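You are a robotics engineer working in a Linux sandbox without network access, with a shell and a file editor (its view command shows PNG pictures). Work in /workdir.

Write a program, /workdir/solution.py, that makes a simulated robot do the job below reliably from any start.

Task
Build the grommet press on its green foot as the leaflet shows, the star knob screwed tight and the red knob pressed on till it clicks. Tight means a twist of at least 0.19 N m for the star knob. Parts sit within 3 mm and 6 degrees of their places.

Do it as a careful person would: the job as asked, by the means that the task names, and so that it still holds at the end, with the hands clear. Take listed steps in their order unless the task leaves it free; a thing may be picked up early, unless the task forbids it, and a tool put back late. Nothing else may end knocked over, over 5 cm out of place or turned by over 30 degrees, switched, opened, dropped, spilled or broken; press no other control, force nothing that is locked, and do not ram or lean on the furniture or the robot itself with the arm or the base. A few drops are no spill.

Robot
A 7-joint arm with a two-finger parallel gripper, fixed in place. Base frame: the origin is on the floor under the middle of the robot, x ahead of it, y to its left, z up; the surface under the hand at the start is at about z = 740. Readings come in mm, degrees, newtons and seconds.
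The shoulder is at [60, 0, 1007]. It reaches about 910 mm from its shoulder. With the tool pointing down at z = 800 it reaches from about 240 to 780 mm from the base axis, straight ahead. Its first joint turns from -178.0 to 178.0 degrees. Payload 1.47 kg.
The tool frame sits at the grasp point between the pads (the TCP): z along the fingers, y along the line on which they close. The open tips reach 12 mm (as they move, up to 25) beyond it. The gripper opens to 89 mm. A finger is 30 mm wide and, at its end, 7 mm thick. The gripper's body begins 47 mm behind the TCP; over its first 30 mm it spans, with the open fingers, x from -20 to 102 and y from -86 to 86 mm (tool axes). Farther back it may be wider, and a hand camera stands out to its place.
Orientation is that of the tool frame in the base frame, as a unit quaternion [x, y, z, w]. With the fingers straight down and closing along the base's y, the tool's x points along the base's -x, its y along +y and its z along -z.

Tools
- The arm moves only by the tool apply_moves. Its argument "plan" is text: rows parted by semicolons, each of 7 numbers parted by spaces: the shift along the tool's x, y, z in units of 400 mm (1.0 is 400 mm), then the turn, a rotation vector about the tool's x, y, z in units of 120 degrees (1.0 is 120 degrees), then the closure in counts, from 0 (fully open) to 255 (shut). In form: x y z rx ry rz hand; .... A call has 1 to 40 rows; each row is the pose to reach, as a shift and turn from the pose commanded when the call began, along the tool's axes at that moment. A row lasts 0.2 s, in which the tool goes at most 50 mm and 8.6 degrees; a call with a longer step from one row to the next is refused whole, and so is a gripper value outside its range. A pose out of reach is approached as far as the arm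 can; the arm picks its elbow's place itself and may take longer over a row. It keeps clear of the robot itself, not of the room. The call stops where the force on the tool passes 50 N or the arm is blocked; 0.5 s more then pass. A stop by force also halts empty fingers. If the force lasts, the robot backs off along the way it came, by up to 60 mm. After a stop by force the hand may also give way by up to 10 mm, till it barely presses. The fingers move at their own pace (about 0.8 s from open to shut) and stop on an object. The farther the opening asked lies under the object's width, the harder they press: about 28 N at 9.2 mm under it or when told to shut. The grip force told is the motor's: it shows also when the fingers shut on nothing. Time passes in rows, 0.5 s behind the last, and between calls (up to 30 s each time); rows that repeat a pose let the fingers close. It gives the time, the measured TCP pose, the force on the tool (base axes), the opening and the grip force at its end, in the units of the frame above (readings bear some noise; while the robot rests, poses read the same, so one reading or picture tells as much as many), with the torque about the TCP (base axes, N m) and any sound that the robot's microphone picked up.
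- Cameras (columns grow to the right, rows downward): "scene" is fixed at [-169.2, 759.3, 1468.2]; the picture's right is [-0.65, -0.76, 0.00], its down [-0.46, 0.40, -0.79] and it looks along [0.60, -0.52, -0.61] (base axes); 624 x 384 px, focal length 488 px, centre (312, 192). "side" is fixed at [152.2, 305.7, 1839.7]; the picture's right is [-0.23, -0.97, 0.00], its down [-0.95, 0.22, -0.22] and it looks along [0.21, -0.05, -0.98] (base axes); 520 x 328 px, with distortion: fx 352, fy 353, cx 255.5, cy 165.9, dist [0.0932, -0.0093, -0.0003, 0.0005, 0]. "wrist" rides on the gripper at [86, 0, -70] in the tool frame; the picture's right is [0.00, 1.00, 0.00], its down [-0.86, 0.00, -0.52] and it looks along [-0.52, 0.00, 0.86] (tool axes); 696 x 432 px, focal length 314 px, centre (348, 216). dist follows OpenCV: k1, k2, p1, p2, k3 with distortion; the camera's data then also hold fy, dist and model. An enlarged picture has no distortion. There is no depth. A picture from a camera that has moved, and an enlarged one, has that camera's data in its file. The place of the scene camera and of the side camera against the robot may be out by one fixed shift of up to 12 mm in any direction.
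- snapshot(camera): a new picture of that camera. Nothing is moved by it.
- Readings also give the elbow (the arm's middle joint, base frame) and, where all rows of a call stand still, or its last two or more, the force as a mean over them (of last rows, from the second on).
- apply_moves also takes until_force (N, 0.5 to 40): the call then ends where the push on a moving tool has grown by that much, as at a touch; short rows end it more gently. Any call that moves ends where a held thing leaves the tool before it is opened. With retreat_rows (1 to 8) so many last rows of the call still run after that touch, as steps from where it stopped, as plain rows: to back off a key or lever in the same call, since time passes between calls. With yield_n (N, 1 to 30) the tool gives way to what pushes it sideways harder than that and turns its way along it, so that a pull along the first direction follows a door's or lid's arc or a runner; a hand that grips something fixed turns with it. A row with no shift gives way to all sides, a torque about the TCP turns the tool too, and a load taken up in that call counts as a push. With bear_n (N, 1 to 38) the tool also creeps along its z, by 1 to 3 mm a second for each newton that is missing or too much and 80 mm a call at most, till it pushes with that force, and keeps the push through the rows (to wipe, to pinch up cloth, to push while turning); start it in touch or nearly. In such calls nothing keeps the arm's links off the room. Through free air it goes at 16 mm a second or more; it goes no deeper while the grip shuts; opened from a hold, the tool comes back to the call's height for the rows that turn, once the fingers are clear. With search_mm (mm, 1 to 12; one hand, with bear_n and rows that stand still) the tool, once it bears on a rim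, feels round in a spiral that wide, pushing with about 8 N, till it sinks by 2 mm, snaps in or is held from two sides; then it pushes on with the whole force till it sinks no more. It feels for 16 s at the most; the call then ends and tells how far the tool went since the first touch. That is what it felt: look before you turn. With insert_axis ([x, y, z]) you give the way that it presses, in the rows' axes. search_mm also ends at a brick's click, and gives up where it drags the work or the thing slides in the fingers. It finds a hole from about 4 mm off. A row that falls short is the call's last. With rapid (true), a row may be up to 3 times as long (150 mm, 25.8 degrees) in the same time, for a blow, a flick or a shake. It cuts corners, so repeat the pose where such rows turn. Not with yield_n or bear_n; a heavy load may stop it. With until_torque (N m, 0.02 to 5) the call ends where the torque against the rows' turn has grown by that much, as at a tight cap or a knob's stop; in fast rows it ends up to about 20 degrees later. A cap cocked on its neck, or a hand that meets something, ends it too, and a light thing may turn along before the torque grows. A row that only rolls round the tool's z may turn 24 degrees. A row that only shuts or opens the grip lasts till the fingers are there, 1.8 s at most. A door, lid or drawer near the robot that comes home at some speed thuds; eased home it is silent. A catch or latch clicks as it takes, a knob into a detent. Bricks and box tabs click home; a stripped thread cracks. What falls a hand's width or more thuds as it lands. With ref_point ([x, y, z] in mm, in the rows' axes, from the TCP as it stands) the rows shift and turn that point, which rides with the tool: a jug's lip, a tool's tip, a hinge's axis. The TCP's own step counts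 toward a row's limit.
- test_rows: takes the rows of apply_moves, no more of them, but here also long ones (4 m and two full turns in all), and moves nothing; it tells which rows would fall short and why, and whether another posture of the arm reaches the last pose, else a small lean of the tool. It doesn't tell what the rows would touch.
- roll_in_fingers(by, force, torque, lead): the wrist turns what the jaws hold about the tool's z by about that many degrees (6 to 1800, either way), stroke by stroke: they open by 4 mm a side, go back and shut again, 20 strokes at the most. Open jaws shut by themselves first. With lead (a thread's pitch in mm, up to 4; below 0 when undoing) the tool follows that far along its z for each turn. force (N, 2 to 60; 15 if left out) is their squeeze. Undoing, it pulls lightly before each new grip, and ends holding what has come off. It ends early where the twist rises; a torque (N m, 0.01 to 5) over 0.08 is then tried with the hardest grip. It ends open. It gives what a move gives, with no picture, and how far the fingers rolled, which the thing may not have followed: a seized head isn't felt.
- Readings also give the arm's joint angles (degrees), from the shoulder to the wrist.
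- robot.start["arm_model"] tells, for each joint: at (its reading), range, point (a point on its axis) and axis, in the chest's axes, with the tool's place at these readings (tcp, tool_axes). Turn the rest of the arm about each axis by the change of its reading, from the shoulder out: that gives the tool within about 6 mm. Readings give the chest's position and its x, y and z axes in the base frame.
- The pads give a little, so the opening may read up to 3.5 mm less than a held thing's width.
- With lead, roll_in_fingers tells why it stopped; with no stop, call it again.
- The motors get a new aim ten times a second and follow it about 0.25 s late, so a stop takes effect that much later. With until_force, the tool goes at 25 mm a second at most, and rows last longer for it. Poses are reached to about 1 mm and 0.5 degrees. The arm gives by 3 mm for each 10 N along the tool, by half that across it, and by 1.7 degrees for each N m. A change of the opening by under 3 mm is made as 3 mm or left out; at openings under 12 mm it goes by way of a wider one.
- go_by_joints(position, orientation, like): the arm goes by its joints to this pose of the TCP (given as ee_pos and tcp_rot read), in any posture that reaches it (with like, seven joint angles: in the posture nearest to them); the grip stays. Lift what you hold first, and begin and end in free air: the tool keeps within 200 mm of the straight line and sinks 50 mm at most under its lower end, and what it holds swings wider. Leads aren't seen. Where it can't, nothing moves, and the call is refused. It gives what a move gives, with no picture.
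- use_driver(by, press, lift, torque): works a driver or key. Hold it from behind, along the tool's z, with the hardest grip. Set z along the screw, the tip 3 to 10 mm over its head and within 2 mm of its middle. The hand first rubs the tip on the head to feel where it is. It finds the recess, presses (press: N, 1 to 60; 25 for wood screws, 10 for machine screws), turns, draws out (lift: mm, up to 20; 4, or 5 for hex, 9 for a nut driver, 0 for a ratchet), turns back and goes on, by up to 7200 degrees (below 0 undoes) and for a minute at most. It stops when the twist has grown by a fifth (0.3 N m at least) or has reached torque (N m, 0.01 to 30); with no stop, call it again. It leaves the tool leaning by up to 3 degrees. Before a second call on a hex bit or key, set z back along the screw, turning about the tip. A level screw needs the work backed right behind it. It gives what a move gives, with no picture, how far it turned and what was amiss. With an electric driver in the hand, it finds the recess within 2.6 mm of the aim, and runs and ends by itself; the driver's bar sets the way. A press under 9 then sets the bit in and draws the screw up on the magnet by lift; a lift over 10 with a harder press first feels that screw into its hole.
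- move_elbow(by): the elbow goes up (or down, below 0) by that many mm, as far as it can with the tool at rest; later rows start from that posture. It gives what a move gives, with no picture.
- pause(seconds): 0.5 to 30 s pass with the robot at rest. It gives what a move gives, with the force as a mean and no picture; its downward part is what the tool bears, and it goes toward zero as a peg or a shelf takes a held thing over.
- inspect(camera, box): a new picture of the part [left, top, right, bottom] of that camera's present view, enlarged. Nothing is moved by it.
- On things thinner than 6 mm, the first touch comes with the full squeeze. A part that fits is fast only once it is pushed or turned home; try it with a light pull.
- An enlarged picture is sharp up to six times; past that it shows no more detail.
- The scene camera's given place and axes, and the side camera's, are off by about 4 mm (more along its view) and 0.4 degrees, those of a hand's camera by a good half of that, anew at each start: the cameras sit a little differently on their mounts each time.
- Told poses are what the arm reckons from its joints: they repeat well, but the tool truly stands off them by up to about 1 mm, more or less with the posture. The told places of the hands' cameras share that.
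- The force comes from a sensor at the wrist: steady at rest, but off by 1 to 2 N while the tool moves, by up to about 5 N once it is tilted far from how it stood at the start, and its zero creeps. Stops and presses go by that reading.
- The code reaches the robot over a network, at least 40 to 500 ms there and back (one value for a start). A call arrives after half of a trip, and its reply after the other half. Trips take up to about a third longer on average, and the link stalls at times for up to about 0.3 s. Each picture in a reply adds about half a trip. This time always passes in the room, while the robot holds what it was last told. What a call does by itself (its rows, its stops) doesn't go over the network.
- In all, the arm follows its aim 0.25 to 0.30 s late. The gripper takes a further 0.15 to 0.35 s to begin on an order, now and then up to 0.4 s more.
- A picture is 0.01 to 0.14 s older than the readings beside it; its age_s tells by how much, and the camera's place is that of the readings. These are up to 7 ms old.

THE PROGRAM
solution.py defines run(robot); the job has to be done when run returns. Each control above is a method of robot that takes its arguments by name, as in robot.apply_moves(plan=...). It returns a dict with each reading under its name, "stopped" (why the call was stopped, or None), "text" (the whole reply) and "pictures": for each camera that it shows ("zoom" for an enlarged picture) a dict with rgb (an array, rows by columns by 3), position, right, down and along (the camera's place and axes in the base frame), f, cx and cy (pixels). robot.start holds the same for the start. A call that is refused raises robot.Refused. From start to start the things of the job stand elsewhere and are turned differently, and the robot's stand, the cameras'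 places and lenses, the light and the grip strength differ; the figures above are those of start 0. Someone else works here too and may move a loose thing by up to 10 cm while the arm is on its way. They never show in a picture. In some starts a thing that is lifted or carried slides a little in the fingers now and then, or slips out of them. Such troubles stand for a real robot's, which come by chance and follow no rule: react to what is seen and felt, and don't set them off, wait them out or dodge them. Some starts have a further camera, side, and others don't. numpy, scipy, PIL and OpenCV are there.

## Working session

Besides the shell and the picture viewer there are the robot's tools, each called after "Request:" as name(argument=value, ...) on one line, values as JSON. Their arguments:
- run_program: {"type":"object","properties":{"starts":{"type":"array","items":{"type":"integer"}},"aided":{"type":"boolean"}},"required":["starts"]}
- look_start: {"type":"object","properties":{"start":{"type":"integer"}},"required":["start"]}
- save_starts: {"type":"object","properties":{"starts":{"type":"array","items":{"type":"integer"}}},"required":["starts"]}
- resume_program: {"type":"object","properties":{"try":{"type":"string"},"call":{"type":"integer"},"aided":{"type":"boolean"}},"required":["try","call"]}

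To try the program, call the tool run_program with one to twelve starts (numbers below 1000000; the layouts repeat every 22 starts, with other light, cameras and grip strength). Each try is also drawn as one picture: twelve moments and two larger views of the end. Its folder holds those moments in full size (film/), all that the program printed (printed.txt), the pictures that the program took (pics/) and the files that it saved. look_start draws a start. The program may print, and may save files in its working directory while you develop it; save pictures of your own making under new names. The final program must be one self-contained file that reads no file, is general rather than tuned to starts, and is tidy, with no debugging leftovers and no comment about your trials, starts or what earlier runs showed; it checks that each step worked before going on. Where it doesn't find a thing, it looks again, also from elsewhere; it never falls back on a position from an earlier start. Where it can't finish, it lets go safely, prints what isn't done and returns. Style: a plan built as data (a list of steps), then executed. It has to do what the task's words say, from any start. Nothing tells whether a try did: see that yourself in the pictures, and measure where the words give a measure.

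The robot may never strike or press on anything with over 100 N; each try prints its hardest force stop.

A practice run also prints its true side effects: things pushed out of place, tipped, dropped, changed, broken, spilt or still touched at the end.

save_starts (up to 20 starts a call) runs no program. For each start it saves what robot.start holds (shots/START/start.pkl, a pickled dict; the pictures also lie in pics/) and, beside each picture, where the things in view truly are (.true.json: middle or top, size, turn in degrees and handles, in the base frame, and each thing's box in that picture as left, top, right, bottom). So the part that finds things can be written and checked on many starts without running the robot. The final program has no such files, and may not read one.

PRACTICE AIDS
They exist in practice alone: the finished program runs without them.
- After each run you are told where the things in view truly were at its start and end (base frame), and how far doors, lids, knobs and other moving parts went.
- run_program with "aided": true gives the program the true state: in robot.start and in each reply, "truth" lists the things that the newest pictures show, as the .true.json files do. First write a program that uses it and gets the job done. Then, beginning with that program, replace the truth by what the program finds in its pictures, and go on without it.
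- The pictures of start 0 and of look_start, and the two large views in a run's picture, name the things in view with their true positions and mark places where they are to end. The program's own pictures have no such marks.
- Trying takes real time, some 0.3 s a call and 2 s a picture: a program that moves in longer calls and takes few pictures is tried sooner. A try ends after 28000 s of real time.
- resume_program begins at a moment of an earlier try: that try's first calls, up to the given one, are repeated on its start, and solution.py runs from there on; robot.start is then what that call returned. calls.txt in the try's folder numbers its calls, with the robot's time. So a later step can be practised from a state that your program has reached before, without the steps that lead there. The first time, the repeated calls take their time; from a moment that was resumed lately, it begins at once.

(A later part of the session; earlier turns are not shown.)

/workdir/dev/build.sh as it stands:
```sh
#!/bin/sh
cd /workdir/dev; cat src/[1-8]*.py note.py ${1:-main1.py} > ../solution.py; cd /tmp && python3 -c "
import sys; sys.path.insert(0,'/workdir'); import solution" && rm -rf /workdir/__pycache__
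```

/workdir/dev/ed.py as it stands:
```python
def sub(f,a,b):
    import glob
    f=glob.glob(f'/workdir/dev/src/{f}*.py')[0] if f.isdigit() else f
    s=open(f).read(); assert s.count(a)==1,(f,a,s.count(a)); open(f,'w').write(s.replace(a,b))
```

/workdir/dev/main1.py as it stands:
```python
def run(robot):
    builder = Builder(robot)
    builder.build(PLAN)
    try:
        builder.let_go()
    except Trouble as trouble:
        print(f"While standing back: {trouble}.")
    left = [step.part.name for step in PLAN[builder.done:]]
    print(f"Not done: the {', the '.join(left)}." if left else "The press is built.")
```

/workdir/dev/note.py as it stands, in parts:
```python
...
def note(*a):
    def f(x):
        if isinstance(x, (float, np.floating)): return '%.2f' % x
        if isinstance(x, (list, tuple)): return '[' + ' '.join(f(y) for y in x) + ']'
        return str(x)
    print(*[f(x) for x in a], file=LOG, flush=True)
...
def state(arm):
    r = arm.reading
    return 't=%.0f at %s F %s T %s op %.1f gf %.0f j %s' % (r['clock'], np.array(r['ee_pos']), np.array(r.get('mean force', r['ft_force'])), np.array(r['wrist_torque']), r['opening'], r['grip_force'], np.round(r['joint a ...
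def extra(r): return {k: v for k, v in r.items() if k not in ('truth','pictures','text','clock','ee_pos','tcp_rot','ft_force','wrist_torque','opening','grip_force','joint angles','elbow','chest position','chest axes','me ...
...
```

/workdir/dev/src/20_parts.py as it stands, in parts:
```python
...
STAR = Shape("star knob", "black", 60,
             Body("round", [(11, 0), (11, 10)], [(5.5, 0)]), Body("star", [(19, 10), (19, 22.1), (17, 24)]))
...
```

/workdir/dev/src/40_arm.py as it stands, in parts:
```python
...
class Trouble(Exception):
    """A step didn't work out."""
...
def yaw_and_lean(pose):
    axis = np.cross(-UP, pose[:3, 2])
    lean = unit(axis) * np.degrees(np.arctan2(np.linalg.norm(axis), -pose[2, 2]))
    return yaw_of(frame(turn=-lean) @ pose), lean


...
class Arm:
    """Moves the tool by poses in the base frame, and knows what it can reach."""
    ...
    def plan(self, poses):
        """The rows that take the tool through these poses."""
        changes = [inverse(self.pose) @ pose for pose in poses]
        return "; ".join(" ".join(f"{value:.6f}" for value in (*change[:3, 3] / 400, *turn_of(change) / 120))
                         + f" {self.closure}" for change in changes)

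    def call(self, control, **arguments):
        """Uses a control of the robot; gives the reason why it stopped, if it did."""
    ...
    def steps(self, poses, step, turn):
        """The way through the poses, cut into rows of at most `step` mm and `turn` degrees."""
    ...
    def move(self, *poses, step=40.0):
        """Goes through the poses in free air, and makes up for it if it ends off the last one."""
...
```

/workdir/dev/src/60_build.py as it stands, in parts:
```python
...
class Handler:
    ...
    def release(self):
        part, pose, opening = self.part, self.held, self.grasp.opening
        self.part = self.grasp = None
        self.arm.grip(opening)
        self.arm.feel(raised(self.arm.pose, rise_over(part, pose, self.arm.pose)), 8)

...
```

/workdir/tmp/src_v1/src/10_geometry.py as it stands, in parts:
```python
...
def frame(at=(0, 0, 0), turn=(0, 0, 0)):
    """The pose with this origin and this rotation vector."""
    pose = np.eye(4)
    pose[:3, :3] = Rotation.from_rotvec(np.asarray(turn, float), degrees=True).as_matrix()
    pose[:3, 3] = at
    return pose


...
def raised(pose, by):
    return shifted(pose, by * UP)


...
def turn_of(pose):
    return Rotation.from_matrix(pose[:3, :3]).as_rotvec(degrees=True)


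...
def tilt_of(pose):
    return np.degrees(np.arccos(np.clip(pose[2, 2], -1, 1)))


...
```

Request:
resume_program(try="024_start19", call=404, aided=true)

```text
start 19: the program ran to its end; ended at 1132 s after 57 calls; force stops 0; side effects: none; picture: runs/026_start19/film.png
truly, at the start (base frame, mm): brass die middle [576.0, 406.0, 776.0], turned -71.0 degrees; square riser middle [418.0, 72.0, 772.0], turned -16.0 degrees; press head middle [514.0, -56.0, 759.0], turned 103.0 degrees; return spring middle [445.0, 165.0, 755.0], turned -134.0 degrees; steel ram middle [556.0, 462.0, 796.0], turned -71.0 degrees; star knob middle [402.0, -140.0, 752.0], turned -81.0 degrees; palm knob middle [434.0, 548.0, 756.0], turned -103.0 degrees
truly, at the end (base frame, mm): brass die middle [520.0, 220.0, 772.0], turned -138.0 degrees; square riser middle [520.0, 140.0, 788.0], turned 0.0 degrees; press head middle [520.0, 180.0, 839.0], turned -90.0 degrees; return spring middle [445.0, 165.0, 755.0], turned -134.0 degrees; steel ram middle [556.0, 462.0, 796.0], turned -71.0 degrees; star knob middle [520.0, 140.0, 866.0], turned -30.0 degrees; palm knob middle [434.0, 548.0, 756.0], turned -103.0 degrees; leaflet middle [732.0, 182.0, 873.0], turned -90.0 degrees; die holder middle [566.0, 434.0, 758.0], turned -71.0 degrees
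-79:-0.29 -73:-0.19 -67:-0.10 -61:-0.03 -55:-0.04 -49:-0.03 -43:-0.04 -37:-0.02 -31:-0.04 -25:-0.04 -19:0.02 -13:-0.02 -7:-0.02 -1:-0.03 5:0.00 5:-0.04 2:0.02 -1:-0.01 -4:-0.02 -7:0.00 -10:0.02 -13:-0.04 -16:0.00 -19:0.03 -22:0.01 -25:-0.02 -28:0.03 -31:0.04 -34:0.03 -37:0.03 -40:-0.02 -43:0.01 -46:0.04 -49:0.04 -52:0.04 -55:0.03 -58:0.04 -61:-0.04 -64:0.04 -66:0.09 -70:0.12 -73:0.02
None -84.57049668551728 [-0.38, 0.59, 0.22] None 1111.0
stopped in row 15: the torque grew by the amount asked; the commanded pose is now the measured one -89.83791869503706 [-0.12, -0.06, 0.03] None 1119.5
stopped in row 4: the torque grew by the amount asked; the commanded pose is now the measured one -90.0 [-0.03, -0.05, 0.04] None 1124.6
stopped in row 4: the torque grew by the amount asked; the commanded pose is now the measured one -90.16208130496294 [-0.05, -0.01, 0.06] None 1129.6
```

```bash
cd /workdir/dev; grep -l "come free" ../runs/*/log.txt ../runs/*/printed.txt; python3 - <<'E'
from ed import sub
sub('60','''        return np.hypot(*gap[:2, 3]) < 2.5 and -4.5 < gap[2, 3] < short + 3.2 and np.linalg.norm(turn_of(gap)) < 5
''','''        askew = tilt_of(gap) if step.part is STAR else np.linalg.norm(turn_of(gap))
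        return np.hypot(*gap[:2, 3]) < 2.5 and -4.5 < gap[2, 3] < short + 3.2 and askew < 5
''')
sub('60','''        for _ in range(5):
            stopped = self.arm.call("roll_in_fingers", by=1440, force=20, torque=0.3, lead=1.5)
            note("screw", state(self.arm), extra(self.arm.reading))
            if stopped:
                break
        self.release()
        if "torque asked for" not in (stopped or ""):
            raise Trouble("the star knob didn't come tight")
''','''        tight = any(self.arm.spin(0.3, lead=1.5) and self.arm.meets_twist(0.25) for _ in range(6))
        self.release()
        if not tight:
            raise Trouble("the star knob didn't come tight")
''')
sub('60','raised(self.arm.pose, sunk + 8), 25)','raised(self.arm.pose, sunk + 14), 25)')
sub('40','''    def grip(self, opening):''','''    def spin(self, torque, lead):
        """Screws on what is between the fingers for a while; tells whether something stopped it."""
        stopped = self.call("roll_in_fingers", by=1440, force=20, torque=torque, lead=lead)
        note("screw", state(self), extra(self.reading))
        return bool(stopped)

    def meets_twist(self, torque):
        """Grips and turns on slowly; tells whether that takes this torque."""
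        self.grip(0)
        note("twist from", yaw_and_lean(self.pose)[0], state(self))
        rows = self.steps([self.pose @ frame(turn=(0, 0, 15))], 1.0, 0.4)
        stopped = self.call("apply_moves", plan=self.plan(rows), until_torque=torque)
        note("twist", yaw_and_lean(self.pose)[0], stopped, state(self))
        return "torque grew" in (stopped or "")

    def grip(self, opening):''')
E
./build.sh main1.py; cat lg.sh
```

```text
#!/bin/sh
# lg.sh RUN pattern lines width
awk -v p="${2:-.}" '$0~p{f=1} f' /workdir/runs/$1/log.txt | grep -v "^measure\|^finds\|^target\|^width\|^==" | sed 's/ F \[[^]]*\] T \[[^]]*\]//; s/(the readings are.*measured one//; s/  */ /g' | cut -c1-${4:-190} | head -${3:-30}
```

Request:
run_program(starts=[19,41])

```text
start 19: the program ran to its end; ended at 656 s after 241 calls; force stops 0; side effects: none; picture: runs/027_start19/film.png
truly, at the start (base frame, mm): brass die middle [576.0, 406.0, 776.0], turned -71.0 degrees; square riser middle [418.0, 72.0, 772.0], turned -16.0 degrees; press head middle [514.0, -56.0, 759.0], turned 103.0 degrees; return spring middle [445.0, 165.0, 755.0], turned -134.0 degrees; steel ram middle [556.0, 462.0, 796.0], turned -71.0 degrees; star knob middle [402.0, -140.0, 752.0], turned -81.0 degrees; palm knob middle [434.0, 548.0, 756.0], turned -103.0 degrees
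truly, at the end (base frame, mm): brass die middle [520.0, 220.0, 772.0], turned -90.0 degrees; square riser middle [520.0, 140.0, 788.0], turned -1.0 degrees; press head middle [521.0, 180.0, 839.0], turned -91.0 degrees; return spring middle [522.0, 220.0, 868.0], turned 72.0 degrees; steel ram middle [521.0, 220.0, 852.0], turned -91.0 degrees; star knob middle [520.0, 140.0, 866.0], turned -24.0 degrees; palm knob middle [521.0, 221.0, 906.0], turned -134.0 degrees; leaflet middle [732.0, 182.0, 873.0], turned -90.0 degrees; die holder middle [565.0, 434.0, 758.0], turned -71.0 degrees
The die is fitted.
The riser is fitted.
Trouble: the head sits askew in the fingers.
The head is fitted.
The star knob is fitted.
The spring is fitted.
The ram is fitted.
The red knob is fitted.
The press is built.

start 41: the program ran to its end; ended at 499 s after 190 calls; force stops 0; side effects: none; picture: runs/027_start41/film.png
truly, at the start (base frame, mm): brass die middle [576.0, 406.0, 776.0], turned -71.0 degrees; square riser middle [418.0, 72.0, 772.0], turned -16.0 degrees; press head middle [514.0, -56.0, 759.0], turned 103.0 degrees; return spring middle [445.0, 165.0, 755.0], turned -134.0 degrees; steel ram middle [556.0, 462.0, 796.0], turned -71.0 degrees; star knob middle [402.0, -140.0, 752.0], turned -81.0 degrees; palm knob middle [434.0, 548.0, 756.0], turned -103.0 degrees; leaflet middle [732.0, 182.0, 873.0], turned -90.0 degrees; die holder middle [566.0, 434.0, 758.0], turned -71.0 degrees; light switch rocker middle [834.0, 250.0, 1193.0], turned to 7.0 degrees (shut -7.0, open 7.0)
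truly, at the end (base frame, mm): brass die middle [520.0, 220.0, 772.0], turned -89.0 degrees; square riser middle [520.0, 140.0, 788.0], turned 0.0 degrees; press head middle [521.0, 180.0, 839.0], turned -91.0 degrees; return spring middle [521.0, 221.0, 868.0], turned 75.0 degrees; steel ram middle [521.0, 220.0, 852.0], turned -90.0 degrees; star knob middle [520.0, 140.0, 866.0], turned -28.0 degrees; palm knob middle [521.0, 221.0, 906.0], turned -135.0 degrees; leaflet middle [732.0, 182.0, 873.0], turned -90.0 degrees; light switch rocker middle [834.0, 250.0, 1193.0], turned to 7.0 degrees (shut -7.0, open 7.0); die holder middle [566.0, 434.0, 758.0], turned -71.0 degrees
truly, parts that move: light switch rocker turns from -7 (shut) to 7 (open) degrees: 7 at the start, 7 to 7 on the way, 7 at the end
The die is fitted.
The riser is fitted.
The head is fitted.
The star knob is fitted.
The spring is fitted.
The ram is fitted.
The red knob is fitted.
The press is built.
```

```bash
cd /workdir; grep -h "^twist\|^screw\|seated star" runs/027*/log.txt | cut -c1-330; cp -r dev/src tmp/src_run027
```

```text
screw t=427 at [520.  139.8 888.5] F [-0.25  0.13 -0.12] T [ 0.   -0.01  0.  ] op 54.2 gf 0 j [ 20   8  -3 122   1  51 157] {'stopped': None, 'fingers rolled': 1070.0, 'strokes': 7}
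screw t=490 at [520.  140.3 885.9] F [-0.3   0.04 -0.24] T [ 0.   -0.03  0.  ] op 54.2 gf 0 j [ 19   7  -2 122   0  50 158] {'stopped': None, 'fingers rolled': 900.0, 'strokes': 6}
screw t=516 at [519.9 140.  885.6] F [-0.15  0.57 -0.25] T [-0.07 -0.03  0.01] op 54.2 gf 0 j [ 15   8   2 122  -1  50 101] {'stopped': 'the twist at the wrist rose to the torque asked for', 'fingers rolled': 133.0, 'strokes': 3}
twist from -82.46 t=518 at [519.9 140.  885.6] F [-0.11  0.46 -0.1 ] T [-0.08 -0.02  0.  ] op 36.0 gf 28 j [ 15   8   2 122  -1  50 101]
twist -82.87 stopped in row 4: the torque grew by the amount asked; the commanded pose is now the measured one t=519 at [519.9 140.  885.6] F [ 0.1  0.3 -0.4] T [-0.03  0.02 -0.04] op 36.0 gf 28 j [ 15   8   2 122  -1  50 101]
seated star knob [ 0.61  0.1  -0.24] [-0.03 -0.07  6.27] 0.67 k26
screw t=269 at [520.  140.4 889.1] F [ 0.35  0.32 -0.73] T [-0.05  0.04  0.  ] op 54.0 gf 0 j [ 17   8   0 121   1  51 157] {'stopped': None, 'fingers rolled': 1070.0, 'strokes': 7}
screw t=334 at [520.  140.6 885.7] F [ 0.18  0.36 -0.22] T [-0.05  0.06  0.01] op 54.3 gf 0 j [ 18   8  -1 122   1  51 157] {'stopped': None, 'fingers rolled': 900.0, 'strokes': 6}
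screw t=369 at [519.9 140.2 885.2] F [0.39 0.51 0.25] T [-0.06  0.06  0.  ] op 54.3 gf 0 j [  7   8  10 121  -1  52 -15] {'stopped': 'the twist at the wrist rose to the torque asked for', 'fingers rolled': 183.0, 'strokes': 4}
twist from 32.99 t=371 at [519.9 140.2 885.3] F [0.34 0.43 0.32] T [-0.07  0.07 -0.02] op 36.0 gf 28 j [  7   8  10 121  -1  52 -15]
twist 32.63 stopped in row 4: the torque grew by the amount asked; the commanded pose is now the measured one t=372 at [519.8 140.2 885.3] F [0.3 0.5 0.2] T [-0.07  0.09 -0.04] op 36.0 gf 28 j [  8   8  10 121  -1  52 -15]
seated star knob [ 0.12  0.06 -0.08] [0.   0.03 2.13] 0.73 k19
```

View /workdir/runs/027_start19/film.png

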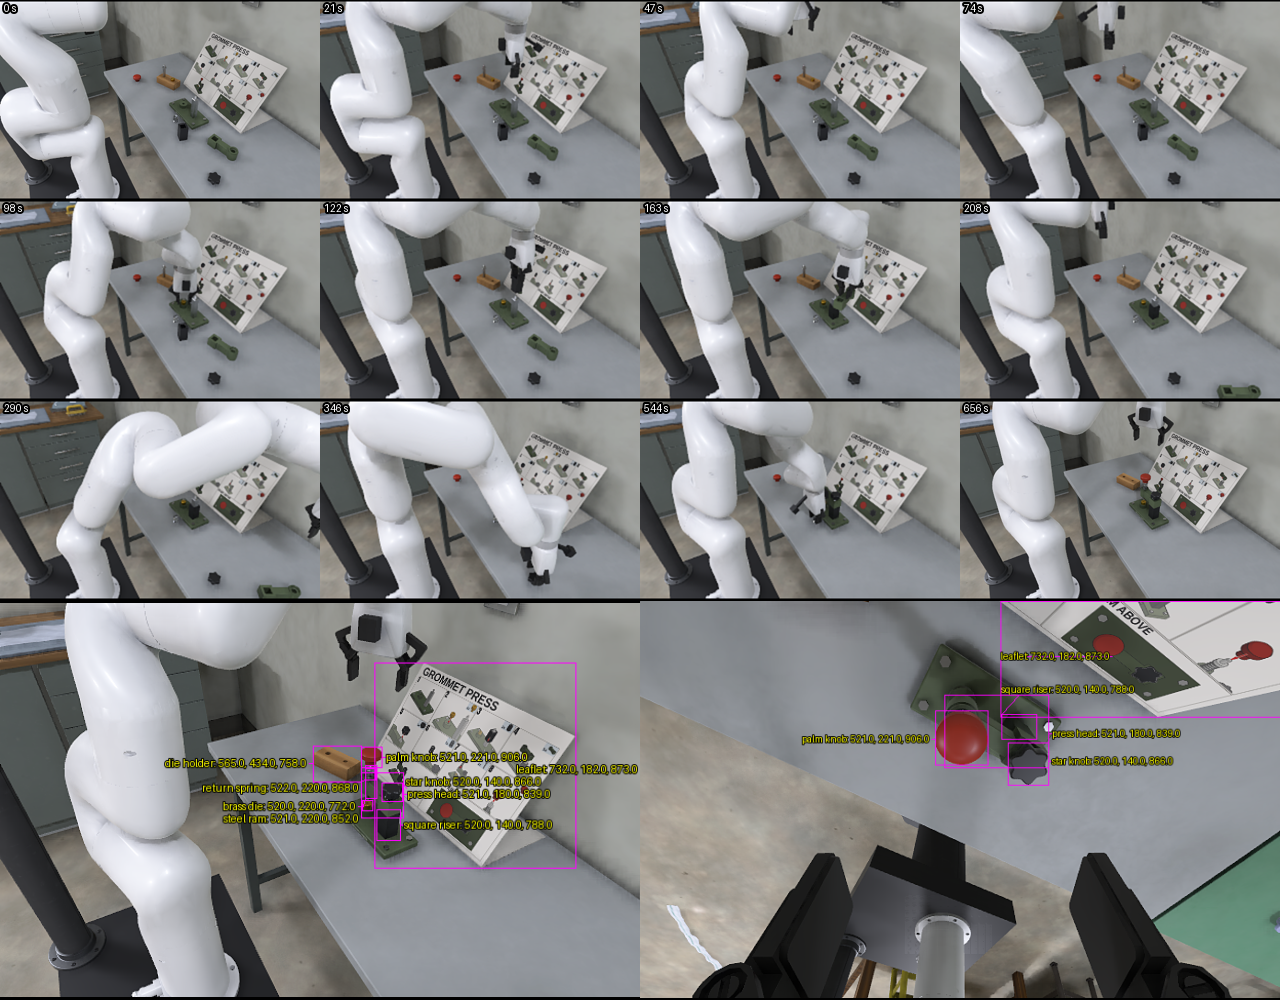

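```bash
cd /workdir/dev; cat > exp6.py <<'E'
def run(robot):
    arm = Arm.__new__(Arm); arm.robot, arm.reading, arm.closure, arm.heard = robot, robot.start, int(255*(1-robot.start['opening']/88.8)), ''
    print(arm.meets_twist(0.45), yaw_and_lean(arm.pose)[0], arm.heard)
    start = arm.pose
    for k in np.arange(1, 12) * 0.6:
        arm.call("apply_moves", plan=arm.plan([start @ frame(turn=(0, 0, k))] * 3))
        tz = arm.reading['wrist_torque'][2]
        print('%.1f %.2f' % (k, yaw_and_lean(arm.pose)[0]), tz, arm.reading['opening'], arm.reading.get('heard'))
        if abs(tz) > 1.8: break
    arm.grip(55)
    arm.move(raised(arm.pose, 35))
E
./build.sh exp6.py
```

```text
(no output)
```

Request:
resume_program(try="024_start19", call=404, aided=true)

```text
start 19: the program ran to its end; ended at 1078 s after 15 calls; force stops 0; side effects: none; picture: runs/028_start19/film.png
truly, at the start (base frame, mm): brass die middle [576.0, 406.0, 776.0], turned -71.0 degrees; square riser middle [418.0, 72.0, 772.0], turned -16.0 degrees; press head middle [514.0, -56.0, 759.0], turned 103.0 degrees; return spring middle [445.0, 165.0, 755.0], turned -134.0 degrees; steel ram middle [556.0, 462.0, 796.0], turned -71.0 degrees; star knob middle [402.0, -140.0, 752.0], turned -81.0 degrees; palm knob middle [434.0, 548.0, 756.0], turned -103.0 degrees
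truly, at the end (base frame, mm): brass die middle [520.0, 220.0, 772.0], turned -138.0 degrees; square riser middle [520.0, 140.0, 788.0], turned 0.0 degrees; press head middle [520.0, 180.0, 839.0], turned -91.0 degrees; return spring middle [445.0, 165.0, 755.0], turned -134.0 degrees; steel ram middle [556.0, 462.0, 796.0], turned -71.0 degrees; star knob middle [520.0, 140.0, 866.0], turned -30.0 degrees; palm knob middle [434.0, 548.0, 756.0], turned -103.0 degrees; leaflet middle [732.0, 182.0, 873.0], turned -90.0 degrees; die holder middle [566.0, 434.0, 758.0], turned -71.0 degrees
True -89.67583803859172   
0.6 -89.84 0.28 36.0 None
1.2 -90.08 0.71 36.0 None
1.8 -90.89 1.08 36.3 None
2.4 -92.11 1.05 36.9 None
3.0 -92.75 1.05 36.9 None
3.6 -93.00 1.01 36.9 None
4.2 -93.97 0.98 37.2 None
4.8 -94.70 0.95 37.5 None
5.4 -94.94 0.98 37.5 None
6.0 -95.84 0.92 38.1 None
6.6 -96.16 0.91 38.1 None
```

```bash
cd /workdir/dev; python3 - <<'E'
from ed import sub
sub('60','self.arm.meets_twist(0.25)','self.arm.meets_twist(0.45)')
E
cat > exp7.py <<'E'


# practice only: doubts each seat once
class Doubter(Builder):
    doubted = set()
    def check_seat(self, step):
        if step.part not in self.doubted:
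            self.doubted.add(step.part)
            raise Trouble("doubt")
        super().check_seat(step)
Builder = Doubter
E
cat main1.py >> exp7.py; ./build.sh exp7.py
```

```text
(no output)
```

Request:
run_program(starts=[13,17], aided=true)

```text
start 13: the program ran to its end; ended at 948 s after 376 calls; force stops 0; side effects: none; picture: runs/029_start13/film.png
truly, at the start (base frame, mm): brass die middle [461.0, 318.0, 776.0], turned -64.0 degrees; square riser middle [435.0, 131.0, 772.0], turned -165.0 degrees; press head middle [577.0, -108.0, 759.0], turned -150.0 degrees; return spring middle [544.0, 362.0, 755.0], turned 26.0 degrees; steel ram middle [434.0, 372.0, 796.0], turned -64.0 degrees; star knob middle [364.0, -14.0, 752.0], turned -117.0 degrees; palm knob middle [350.0, 258.0, 756.0], turned 117.0 degrees
truly, at the end (base frame, mm): brass die middle [520.0, 170.0, 772.0], turned -90.0 degrees; square riser middle [520.0, 90.0, 788.0], turned 180.0 degrees; press head middle [521.0, 130.0, 839.0], turned -91.0 degrees; return spring middle [521.0, 170.0, 868.0], turned -4.0 degrees; steel ram middle [521.0, 171.0, 852.0], turned -60.0 degrees; star knob middle [520.0, 90.0, 866.0], turned -90.0 degrees; palm knob middle [521.0, 171.0, 906.0], turned 87.0 degrees; leaflet middle [708.0, 212.0, 873.0], turned -90.0 degrees; light switch rocker middle [834.0, 200.0, 1193.0], turned to 7.0 degrees (shut -7.0, open 7.0); die holder middle [448.0, 345.0, 758.0], turned -64.0 degrees
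truly, parts that move: light switch rocker turns from -7 (shut) to 7 (open) degrees: 7 at the start, 7 to 7 on the way, 7 at the end
Trouble: doubt.
The die is fitted.
Trouble: doubt.
The riser is fitted.
Trouble: doubt.
The head is fitted.
Trouble: the star knob isn't where it was seen.
Trouble: doubt.
The star knob is fitted.
Trouble: doubt.
The spring is fitted.
Trouble: doubt.
The ram is fitted.
Trouble: doubt.
The red knob is fitted.
The press is built.

start 17: the program ran to its end; ended at 1110 s after 490 calls; force stops 0; side effects: none; picture: runs/029_start17/film.png
truly, at the start (base frame, mm): brass die middle [590.0, 280.0, 776.0], turned -88.0 degrees; square riser middle [487.0, -25.0, 772.0], turned -44.0 degrees; press head middle [633.0, -127.0, 759.0], turned 70.0 degrees; return spring middle [505.0, 173.0, 755.0], turned -126.0 degrees; steel ram middle [588.0, 339.0, 796.0], turned -88.0 degrees; star knob middle [600.0, 4.0, 752.0], turned -155.0 degrees; palm knob middle [553.0, 94.0, 756.0], turned -87.0 degrees
truly, at the end (base frame, mm): brass die middle [670.0, 170.0, 772.0], turned -90.0 degrees; square riser middle [670.0, 90.0, 788.0], turned 0.0 degrees; press head middle [670.0, 130.0, 839.0], turned -91.0 degrees; return spring middle [672.0, 170.0, 868.0], turned -98.0 degrees; steel ram middle [671.0, 171.0, 852.0], turned -105.0 degrees; star knob middle [670.0, 90.0, 866.0], turned 150.0 degrees; palm knob middle [671.0, 171.0, 906.0], turned -118.0 degrees; leaflet middle [833.0, 262.0, 873.0], turned -86.0 degrees; light switch rocker middle [984.0, 200.0, 1193.0], turned to 7.0 degrees (shut -7.0, open 7.0); die holder middle [589.0, 309.0, 758.0], turned -88.0 degrees
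truly, parts that move: light switch rocker turns from -7 (shut) to 7 (open) degrees: 7 at the start, 7 to 7 on the way, 7 at the end
Trouble: doubt.
The die is fitted.
Trouble: the part slipped out of the fingers.
Trouble: doubt.
The riser is fitted.
Trouble: doubt.
The head is fitted.
Trouble: doubt.
The star knob is fitted.
Trouble: the part slipped out of the fingers.
Trouble: the spring isn't where it was seen.
Trouble: doubt.
The spring is fitted.
Trouble: doubt.
The ram is fitted.
Trouble: doubt.
The red knob is fitted.
The press is built.
```

```bash
cd /workdir/dev; grep -h "^sighting\|TROUBLE\|^twist \|^click\|^gone" ../runs/029_start17/log.txt | sed 's/ F \[[^]]*\] T \[[^]]*\]//; s/  */ /g' | cut -c1-170; ./build.sh main1.py
```

```text
TROUBLE doubt t=96 at [670.2 171. 830.1] op 40.4 gf 0 j [ 13 40 3 83 -2 57 -43]
sighting die [670.82 170.89 772.59] tilt 0.05 score 0.79 [k4 k5]
TROUBLE the part slipped out of the fingers t=158 at [528.6 2.4 859.1] op 0.0 gf 19 j [ 0 8 1 126 0 46 34]
sighting riser [670.34 90.99 821.52] tilt 0.05 score 0.36 [k8 k9]
sighting riser [521.67 -3.65 771.94] tilt 0.00 score 0.91 [k10 k11]
TROUBLE doubt t=245 at [670.5 90.5 863. ] op 50.0 gf 0 j [-3 35 15 87 -9 59 14]
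sighting riser [670.52 91.29 787.8 ] tilt 0.01 score 0.71 [k16 k17]
TROUBLE doubt t=334 at [669.9 131.8 901.8] op 40.4 gf 0 j [-10 37 31 81 -19 67 -67]
sighting head [670.23 130.75 839.12] tilt 0.63 score 0.67 [k22 k23]
twist from -86.60 t=563 at [670.1 89.9 890.8] op 36.0 gf 28 j [ 17 33 -12 84 7 64 91]
twist -89.84 stopped in row 12: the torque grew by the amount asked; the commanded pose is now the measured one t=567 at [670.1 89.8 890.8] op 36.0 gf 28 j [ 18 33 -12 84
TROUBLE doubt t=571 at [669.7 89.7 928.5] op 55.2 gf 0 j [ 18 31 -13 81 7 69 94]
sighting star knob [670.35 91.05 866.4 ] tilt 0.02 score 0.75 [k28 k29]
twist from 30.60 t=634 at [670.2 90.8 892.2] op 36.0 gf 28 j [ 15 32 -9 85 5 63 -25]
twist 30.16 stopped in row 4: the torque grew by the amount asked; the commanded pose is now the measured one t=636 at [670.3 90.8 892.2] op 36.0 gf 28 j [ 15 32 -9 85 5 
TROUBLE the part slipped out of the fingers t=661 at [564.2 174.5 916.9] op 0.0 gf 21 j [ 24 15 -5 107 1 58 3]
sighting spring [670.91 171.83 865.74] tilt 0.64 score 0.29 [k35 k36]
sighting spring [462.85 156.94 750.49] tilt 89.91 score 0.59 [k37 k38]
TROUBLE the spring isn't where it was seen t=796 at [ 564.1 -120.1 816.9] op 38.8 gf 0 j [-14 21 1 117 0 42 -1]
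sighting spring [670.91 170.45 865.6 ] tilt 0.63 score 0.27 [k46 k47]
sighting spring [488.04 -72.78 754.89] tilt 0.00 score 0.73 [k48 k49]
TROUBLE doubt t=887 at [669.7 171.1 930.6] op 38.4 gf 0 j [ 7 35 13 75 -8 71 6]
sighting spring [670.2 171.2 866.34] tilt 0.61 score 0.73 [k54 k55]
TROUBLE doubt t=963 at [669.9 172.6 946. ] op 42.4 gf 0 j [13 34 4 73 -3 73 2]
sighting ram [670.29 171.7 852.97] tilt 0.65 score 0.68 [k60 k61]
click 28 [ 1.23 -0.06 -0.01] t=1047 at [671.9 172.6 946.9] op 0.0 gf 22 j [12 34 5 73 -3 73 3] snap stopped in row 29: the force on the tool
TROUBLE doubt t=1050 at [669.6 173. 971.5] op 60.4 gf 0 j [12 34 5 69 -3 77 3]
sighting red knob [671.36 172.22 907.8 ] tilt 0.62 score 0.81 [k66 k67]
```

Request:
run_program(starts=[34,35,36,37,38,39,40,42,43,44,45,46])

```text
start 34: the program ran to its end; ended at 601 s after 221 calls; force stops 0; side effects: none; picture: runs/030_start34/film.png
truly, at the start (base frame, mm): brass die middle [682.0, 316.0, 776.0], turned -100.0 degrees; square riser middle [552.0, -51.0, 772.0], turned 132.0 degrees; press head middle [486.0, 195.0, 759.0], turned -77.0 degrees; return spring middle [667.0, 27.0, 755.0], turned -103.0 degrees; steel ram middle [693.0, 375.0, 796.0], turned -100.0 degrees; star knob middle [526.0, 64.0, 752.0], turned 4.0 degrees; palm knob middle [552.0, 358.0, 756.0], turned -11.0 degrees
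truly, at the end (base frame, mm): brass die middle [620.0, 220.0, 772.0], turned -90.0 degrees; square riser middle [620.0, 140.0, 788.0], turned 179.0 degrees; press head middle [621.0, 180.0, 839.0], turned -91.0 degrees; return spring middle [622.0, 220.0, 868.0], turned -90.0 degrees; steel ram middle [621.0, 220.0, 852.0], turned -120.0 degrees; star knob middle [620.0, 140.0, 866.0], turned 30.0 degrees; palm knob middle [621.0, 221.0, 906.0], turned -26.0 degrees; leaflet middle [844.0, 230.0, 873.0], turned -90.0 degrees; die holder middle [687.0, 345.0, 758.0], turned -101.0 degrees
The die is fitted.
The riser is fitted.
The head is fitted.
The star knob is fitted.
Trouble: the spring isn't where it was seen.
The spring is fitted.
The ram is fitted.
The red knob is fitted.
The press is built.

start 35: the program ran to its end; ended at 515 s after 188 calls; force stops 0; side effects: none; picture: runs/030_start35/film.png
truly, at the start (base frame, mm): brass die middle [461.0, 318.0, 776.0], turned -64.0 degrees; square riser middle [435.0, 131.0, 772.0], turned -165.0 degrees; press head middle [577.0, -108.0, 759.0], turned -150.0 degrees; return spring middle [544.0, 362.0, 755.0], turned 26.0 degrees; steel ram middle [435.0, 372.0, 796.0], turned -64.0 degrees; star knob middle [364.0, -15.0, 752.0], turned -117.0 degrees; palm knob middle [350.0, 258.0, 756.0], turned 117.0 degrees; die holder middle [448.0, 345.0, 758.0], turned -64.0 degrees; leaflet middle [708.0, 212.0, 873.0], turned -90.0 degrees
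truly, at the end (base frame, mm): brass die middle [520.0, 170.0, 772.0], turned -90.0 degrees; square riser middle [520.0, 90.0, 788.0], turned 179.0 degrees; press head middle [521.0, 130.0, 839.0], turned -91.0 degrees; return spring middle [522.0, 171.0, 868.0], turned 12.0 degrees; steel ram middle [522.0, 170.0, 852.0], turned -75.0 degrees; star knob middle [520.0, 90.0, 866.0], turned -90.0 degrees; palm knob middle [522.0, 171.0, 906.0], turned 88.0 degrees; leaflet middle [708.0, 212.0, 873.0], turned -90.0 degrees; light switch rocker middle [835.0, 200.0, 1193.0], turned to 7.0 degrees (shut -7.0, open 7.0); die holder middle [448.0, 345.0, 758.0], turned -64.0 degrees
truly, parts that move: light switch rocker turns from -7 (shut) to 7 (open) degrees: 7 at the start, 7 to 7 on the way, 7 at the end
The die is fitted.
The riser is fitted.
The head is fitted.
The star knob is fitted.
The spring is fitted.
The ram is fitted.
The red knob is fitted.
The press is built.

start 36: the program ran to its end; ended at 521 s after 189 calls; force stops 0; side effects: none; picture: runs/030_start36/film.png
truly, at the start (base frame, mm): brass die middle [509.0, 340.0, 776.0], turned -74.0 degrees; square riser middle [491.0, -83.0, 772.0], turned 172.0 degrees; press head middle [652.0, -156.0, 759.0], turned -45.0 degrees; return spring middle [630.0, 321.0, 755.0], turned 133.0 degrees; steel ram middle [492.0, 397.0, 796.0], turned -74.0 degrees; star knob middle [501.0, -156.0, 752.0], turned 68.0 degrees; palm knob middle [439.0, 250.0, 756.0], turned 177.0 degrees; die holder middle [500.0, 369.0, 758.0], turned -74.0 degrees
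truly, at the end (base frame, mm): brass die middle [570.0, 170.0, 772.0], turned -91.0 degrees; square riser middle [570.0, 90.0, 788.0], turned 180.0 degrees; press head middle [571.0, 130.0, 839.0], turned -91.0 degrees; return spring middle [571.0, 171.0, 868.0], turned 102.0 degrees; steel ram middle [571.0, 170.0, 852.0], turned -106.0 degrees; star knob middle [570.0, 90.0, 866.0], turned 90.0 degrees; palm knob middle [571.0, 171.0, 906.0], turned 162.0 degrees; leaflet middle [792.0, 167.0, 873.0], turned -89.0 degrees; die holder middle [500.0, 368.0, 758.0], turned -73.0 degrees
The die is fitted.
The riser is fitted.
The head is fitted.
The star knob is fitted.
The spring is fitted.
The ram is fitted.
The red knob is fitted.
The press is built.

start 37: the program ran to its end; ended at 626 s after 222 calls; force stops 0; side effects: none; picture: runs/030_start37/film.png
truly, at the start (base frame, mm): brass die middle [617.0, 364.0, 776.0], turned -55.0 degrees; square riser middle [455.0, -175.0, 772.0], turned 64.0 degrees; press head middle [441.0, 129.0, 759.0], turned -101.0 degrees; return spring middle [489.0, 445.0, 755.0], turned 104.0 degrees; steel ram middle [583.0, 413.0, 796.0], turned -55.0 degrees; star knob middle [515.0, -33.0, 752.0], turned 134.0 degrees; palm knob middle [445.0, 288.0, 756.0], turned -39.0 degrees
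truly, at the end (base frame, mm): brass die middle [570.0, 220.0, 772.0], turned 30.0 degrees; square riser middle [570.0, 140.0, 788.0], turned 89.0 degrees; press head middle [571.0, 180.0, 839.0], turned -91.0 degrees; return spring middle [571.0, 220.0, 868.0], turned 88.0 degrees; steel ram middle [571.0, 220.0, 852.0], turned -76.0 degrees; star knob middle [570.0, 140.0, 866.0], turned 150.0 degrees; palm knob middle [571.0, 221.0, 906.0], turned -39.0 degrees; leaflet middle [786.0, 215.0, 873.0], turned -88.0 degrees; light switch rocker middle [885.0, 250.0, 1193.0], turned to 7.0 degrees (shut -7.0, open 7.0); die holder middle [600.0, 388.0, 758.0], turned -55.0 degrees
truly, parts that move: light switch rocker turns from -7 (shut) to 7 (open) degrees: 7 at the start, 7 to 7 on the way, 7 at the end
The die is fitted.
The riser is fitted.
The head is fitted.
Trouble: the star knob isn't where it was seen.
The star knob is fitted.
The spring is fitted.
The ram is fitted.
The red knob is fitted.
The press is built.

start 38: the program ran to its end; ended at 512 s after 190 calls; force stops 0; side effects: none; picture: runs/030_start38/film.png
truly, at the start (base frame, mm): brass die middle [516.0, 415.0, 776.0], turned -101.0 degrees; square riser middle [486.0, 12.0, 772.0], turned 39.0 degrees; press head middle [387.0, -159.0, 759.0], turned 144.0 degrees; return spring middle [418.0, 404.0, 755.0], turned 57.0 degrees; steel ram middle [528.0, 473.0, 796.0], turned -101.0 degrees; star knob middle [560.0, -103.0, 752.0], turned 162.0 degrees; palm knob middle [388.0, 341.0, 756.0], turned -88.0 degrees; die holder middle [522.0, 444.0, 758.0], turned -101.0 degrees; leaflet middle [715.0, 292.0, 873.0], turned -96.0 degrees
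truly, at the end (base frame, mm): brass die middle [520.0, 220.0, 772.0], turned -91.0 degrees; square riser middle [520.0, 140.0, 788.0], turned -1.0 degrees; press head middle [520.0, 180.0, 839.0], turned -91.0 degrees; return spring middle [521.0, 220.0, 868.0], turned 28.0 degrees; steel ram middle [521.0, 220.0, 852.0], turned -136.0 degrees; star knob middle [520.0, 140.0, 866.0], turned -150.0 degrees; palm knob middle [521.0, 221.0, 906.0], turned -103.0 degrees; leaflet middle [715.0, 292.0, 873.0], turned -96.0 degrees; light switch rocker middle [834.0, 250.0, 1193.0], turned to 7.0 degrees (shut -7.0, open 7.0); die holder middle [522.0, 444.0, 758.0], turned -101.0 degrees
truly, parts that move: light switch rocker turns from -7 (shut) to 7 (open) degrees: 7 at the start, 7 to 7 on the way, 7 at the end
The die is fitted.
The riser is fitted.
The head is fitted.
The star knob is fitted.
The spring is fitted.
The ram is fitted.
The red knob is fitted.
The press is built.

start 39: the program ran to its end; ended at 513 s after 195 calls; force stops 0; side effects: none; picture: runs/030_start39/film.png
truly, at the start (base frame, mm): brass die middle [590.0, 280.0, 776.0], turned -88.0 degrees; square riser middle [487.0, -25.0, 772.0], turned -44.0 degrees; press head middle [633.0, -127.0, 759.0], turned 70.0 degrees; return spring middle [505.0, 173.0, 755.0], turned -126.0 degrees; steel ram middle [588.0, 339.0, 796.0], turned -88.0 degrees; star knob middle [600.0, 4.0, 752.0], turned -155.0 degrees; palm knob middle [553.0, 94.0, 756.0], turned -87.0 degrees; die holder middle [589.0, 310.0, 758.0], turned -88.0 degrees
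truly, at the end (base frame, mm): brass die middle [670.0, 170.0, 772.0], turned -90.0 degrees; square riser middle [670.0, 90.0, 788.0], turned 0.0 degrees; press head middle [670.0, 130.0, 839.0], turned -91.0 degrees; return spring middle [672.0, 171.0, 868.0], turned -129.0 degrees; steel ram middle [671.0, 170.0, 852.0], turned -106.0 degrees; star knob middle [670.0, 90.0, 866.0], turned 150.0 degrees; palm knob middle [671.0, 171.0, 906.0], turned -118.0 degrees; leaflet middle [833.0, 262.0, 873.0], turned -86.0 degrees; light switch rocker middle [984.0, 200.0, 1193.0], turned to 7.0 degrees (shut -7.0, open 7.0); die holder middle [589.0, 309.0, 758.0], turned -88.0 degrees
truly, parts that move: light switch rocker turns from -7 (shut) to 7 (open) degrees: 7 at the start, 7 to 7 on the way, 7 at the end
The die is fitted.
The riser is fitted.
The head is fitted.
The star knob is fitted.
The spring is fitted.
The ram is fitted.
The red knob is fitted.
The press is built.

start 40: the program ran to its end; ended at 706 s after 253 calls; force stops 0; side effects: none; picture: runs/030_start40/film.png
truly, at the start (base frame, mm): brass die middle [654.0, 340.0, 776.0], turned -73.0 degrees; square riser middle [528.0, -17.0, 772.0], turned 110.0 degrees; press head middle [529.0, -120.0, 759.0], turned -42.0 degrees; return spring middle [537.0, 291.0, 755.0], turned -128.0 degrees; steel ram middle [636.0, 397.0, 796.0], turned -73.0 degrees; star knob middle [655.0, -38.0, 752.0], turned 155.0 degrees; palm knob middle [526.0, 398.0, 756.0], turned 141.0 degrees
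truly, at the end (base frame, mm): brass die middle [620.0, 170.0, 772.0], turned -90.0 degrees; square riser middle [620.0, 90.0, 788.0], turned 91.0 degrees; press head middle [621.0, 130.0, 839.0], turned -91.0 degrees; return spring middle [622.0, 171.0, 868.0], turned -144.0 degrees; steel ram middle [622.0, 171.0, 852.0], turned -86.0 degrees; star knob middle [620.0, 90.0, 866.0], turned -30.0 degrees; palm knob middle [622.0, 171.0, 906.0], turned 111.0 degrees; leaflet middle [827.0, 236.0, 873.0], turned -91.0 degrees; light switch rocker middle [934.0, 200.0, 1193.0], turned to 7.0 degrees (shut -7.0, open 7.0); die holder middle [645.0, 368.0, 758.0], turned -73.0 degrees
truly, parts that move: light switch rocker turns from -7 (shut) to 7 (open) degrees: 7 at the start, 7 to 7 on the way, 7 at the end
The die is fitted.
The riser is fitted.
The head is fitted.
Trouble: the part slipped out of the fingers.
The star knob is fitted.
The spring is fitted.
The ram is fitted.
The red knob is fitted.
The press is built.

start 42: the program ran to its end; ended at 671 s after 250 calls; force stops 0; side effects: none; picture: runs/030_start42/film.png
truly, at the start (base frame, mm): brass die middle [463.0, 395.0, 776.0], turned -117.0 degrees; square riser middle [309.0, 191.0, 772.0], turned 19.0 degrees; press head middle [329.0, -104.0, 759.0], turned 84.0 degrees; return spring middle [633.0, 502.0, 755.0], turned 28.0 degrees; steel ram middle [490.0, 448.0, 796.0], turned -117.0 degrees; star knob middle [457.0, 112.0, 752.0], turned -39.0 degrees; palm knob middle [432.0, 532.0, 756.0], turned -16.0 degrees; leaflet middle [660.0, 234.0, 873.0], turned -94.0 degrees; light switch rocker middle [784.0, 300.0, 1193.0], turned to 7.0 degrees (shut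 -7.0, open 7.0)
truly, at the end (base frame, mm): brass die middle [470.0, 270.0, 772.0], turned -90.0 degrees; square riser middle [470.0, 190.0, 788.0], turned -1.0 degrees; press head middle [470.0, 230.0, 839.0], turned -90.0 degrees; return spring middle [471.0, 271.0, 868.0], turned 45.0 degrees; steel ram middle [471.0, 270.0, 852.0], turned -138.0 degrees; star knob middle [470.0, 190.0, 866.0], turned 90.0 degrees; palm knob middle [471.0, 271.0, 906.0], turned -44.0 degrees; leaflet middle [660.0, 234.0, 873.0], turned -94.0 degrees; light switch rocker middle [784.0, 300.0, 1193.0], turned to 7.0 degrees (shut -7.0, open 7.0); die holder middle [477.0, 422.0, 758.0], turned -117.0 degrees
truly, parts that move: light switch rocker turns from -7 (shut) to 7 (open) degrees: 7 at the start, 7 to 7 on the way, 7 at the end
The die is fitted.
The riser is fitted.
The head is fitted.
The star knob is fitted.
Trouble: the part slipped out of the fingers.
The spring is fitted.
The ram is fitted.
The red knob is fitted.
The press is built.

start 43: the program ran to its end; ended at 707 s after 286 calls; force stops 0; side effects: none; picture: runs/030_start43/film.png
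truly, at the start (base frame, mm): brass die middle [618.0, 456.0, 776.0], turned -107.0 degrees; square riser middle [482.0, 422.0, 772.0], turned 170.0 degrees; press head middle [618.0, 13.0, 759.0], turned -158.0 degrees; return spring middle [554.0, 421.0, 755.0], turned 20.0 degrees; steel ram middle [635.0, 513.0, 796.0], turned -107.0 degrees; star knob middle [583.0, -145.0, 752.0], turned -61.0 degrees; palm knob middle [503.0, 549.0, 756.0], turned 30.0 degrees
truly, at the end (base frame, mm): brass die middle [620.0, 270.0, 772.0], turned -60.0 degrees; square riser middle [620.0, 190.0, 788.0], turned 89.0 degrees; press head middle [620.0, 230.0, 839.0], turned -91.0 degrees; return spring middle [621.0, 271.0, 868.0], turned 37.0 degrees; steel ram middle [621.0, 270.0, 852.0], turned -49.0 degrees; star knob middle [620.0, 190.0, 866.0], turned -30.0 degrees; palm knob middle [622.0, 271.0, 906.0], turned 15.0 degrees; leaflet middle [806.0, 339.0, 873.0], turned -84.0 degrees; die holder middle [626.0, 484.0, 758.0], turned -107.0 degrees
The die is fitted.
The riser is fitted.
The head is fitted.
The star knob is fitted.
The spring is fitted.
Trouble: the part slipped out of the fingers.
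The spring is fitted.
The ram is fitted.
The red knob is fitted.
The press is built.

start 44: the program ran to its end; ended at 523 s after 189 calls; force stops 0; side effects: none; picture: runs/030_start44/film.png
truly, at the start (base frame, mm): brass die middle [521.0, 407.0, 776.0], turned -98.0 degrees; square riser middle [589.0, 91.0, 772.0], turned 113.0 degrees; press head middle [583.0, -85.0, 759.0], turned 104.0 degrees; return spring middle [350.0, 275.0, 755.0], turned -145.0 degrees; steel ram middle [529.0, 466.0, 796.0], turned -98.0 degrees; star knob middle [434.0, 106.0, 752.0], turned 88.0 degrees; palm knob middle [356.0, 577.0, 756.0], turned -90.0 degrees; die holder middle [525.0, 436.0, 758.0], turned -98.0 degrees; leaflet middle [732.0, 298.0, 873.0], turned -90.0 degrees
truly, at the end (base frame, mm): brass die middle [520.0, 270.0, 772.0], turned -91.0 degrees; square riser middle [520.0, 190.0, 788.0], turned 180.0 degrees; press head middle [521.0, 230.0, 839.0], turned -91.0 degrees; return spring middle [521.0, 270.0, 868.0], turned -161.0 degrees; steel ram middle [521.0, 271.0, 852.0], turned -120.0 degrees; star knob middle [520.0, 190.0, 866.0], turned 30.0 degrees; palm knob middle [521.0, 271.0, 906.0], turned -119.0 degrees; leaflet middle [732.0, 298.0, 873.0], turned -90.0 degrees; die holder middle [525.0, 436.0, 758.0], turned -98.0 degrees
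The die is fitted.
The riser is fitted.
The head is fitted.
The star knob is fitted.
The spring is fitted.
The ram is fitted.
The red knob is fitted.
The press is built.

start 45: the program ran to its end; ended at 807 s after 334 calls; force stops 0; side effects: none; picture: runs/030_start45/film.png
truly, at the start (base frame, mm): brass die middle [491.0, 333.0, 776.0], turned -112.0 degrees; square riser middle [552.0, -25.0, 772.0], turned 172.0 degrees; press head middle [657.0, 33.0, 759.0], turned 6.0 degrees; return spring middle [669.0, 295.0, 755.0], turned 41.0 degrees; steel ram middle [514.0, 388.0, 796.0], turned -112.0 degrees; star knob middle [781.0, 20.0, 752.0], turned -105.0 degrees; palm knob middle [578.0, 555.0, 756.0], turned 17.0 degrees; die holder middle [503.0, 361.0, 758.0], turned -112.0 degrees
truly, at the end (base frame, mm): brass die middle [620.0, 220.0, 772.0], turned -91.0 degrees; square riser middle [620.0, 140.0, 788.0], turned 180.0 degrees; press head middle [621.0, 180.0, 839.0], turned -91.0 degrees; return spring middle [622.0, 221.0, 868.0], turned -124.0 degrees; steel ram middle [621.0, 220.0, 852.0], turned -121.0 degrees; star knob middle [620.0, 140.0, 866.0], turned -90.0 degrees; palm knob middle [621.0, 221.0, 906.0], turned -13.0 degrees; light switch rocker middle [934.0, 250.0, 1193.0], turned to 7.0 degrees (shut -7.0, open 7.0); leaflet middle [832.0, 290.0, 873.0], turned -90.0 degrees; die holder middle [503.0, 361.0, 758.0], turned -113.0 degrees
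truly, parts that move: light switch rocker turns from -7 (shut) to 7 (open) degrees: 7 at the start, 7 to 7 on the way, 7 at the end
The die is fitted.
The riser is fitted.
The head is fitted.
Trouble: the part slipped out of the fingers.
The star knob is fitted.
Trouble: the spring isn't where it was seen.
The spring is fitted.
The ram is fitted.
The red knob is fitted.
The press is built.

start 46: the program ran to its end; ended at 570 s after 227 calls; force stops 0; side effects: none; picture: runs/030_start46/film.png
truly, at the start (base frame, mm): brass die middle [612.0, -132.0, 776.0], turned -110.0 degrees; square riser middle [294.0, -248.0, 772.0], turned -59.0 degrees; press head middle [453.0, -375.0, 759.0], turned 39.0 degrees; return spring middle [546.0, -17.0, 755.0], turned 91.0 degrees; steel ram middle [633.0, -75.0, 796.0], turned -110.0 degrees; star knob middle [269.0, -425.0, 752.0], turned -74.0 degrees; palm knob middle [589.0, -230.0, 757.0], turned -171.0 degrees; leaflet middle [658.0, -373.0, 873.0], turned -135.0 degrees; die holder middle [623.0, -103.0, 758.0], turned -110.0 degrees; light switch rocker middle [767.0, -413.0, 1193.0], turned to 7.0 degrees (shut -7.0, open 7.0)
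truly, at the end (base frame, mm): brass die middle [523.0, -213.0, 772.0], turned -135.0 degrees; square riser middle [467.0, -269.0, 788.0], turned -45.0 degrees; press head middle [495.0, -241.0, 839.0], turned -136.0 degrees; return spring middle [525.0, -213.0, 868.0], turned 60.0 degrees; steel ram middle [524.0, -213.0, 852.0], turned -122.0 degrees; star knob middle [467.0, -269.0, 866.0], turned -15.0 degrees; palm knob middle [525.0, -213.0, 906.0], turned 45.0 degrees; leaflet middle [658.0, -373.0, 873.0], turned -135.0 degrees; light switch rocker middle [767.0, -413.0, 1193.0], turned to 7.0 degrees (shut -7.0, open 7.0); die holder middle [623.0, -104.0, 758.0], turned -110.0 degrees
truly, parts that move: light switch rocker turns from -7 (shut) to 7 (open) degrees: 7 at the start, 7 to 7 on the way, 7 at the end
The die is fitted.
Trouble: the part slipped out of the fingers.
The riser is fitted.
The head is fitted.
The star knob is fitted.
The spring is fitted.
The ram is fitted.
The red knob is fitted.
The press is built.
```

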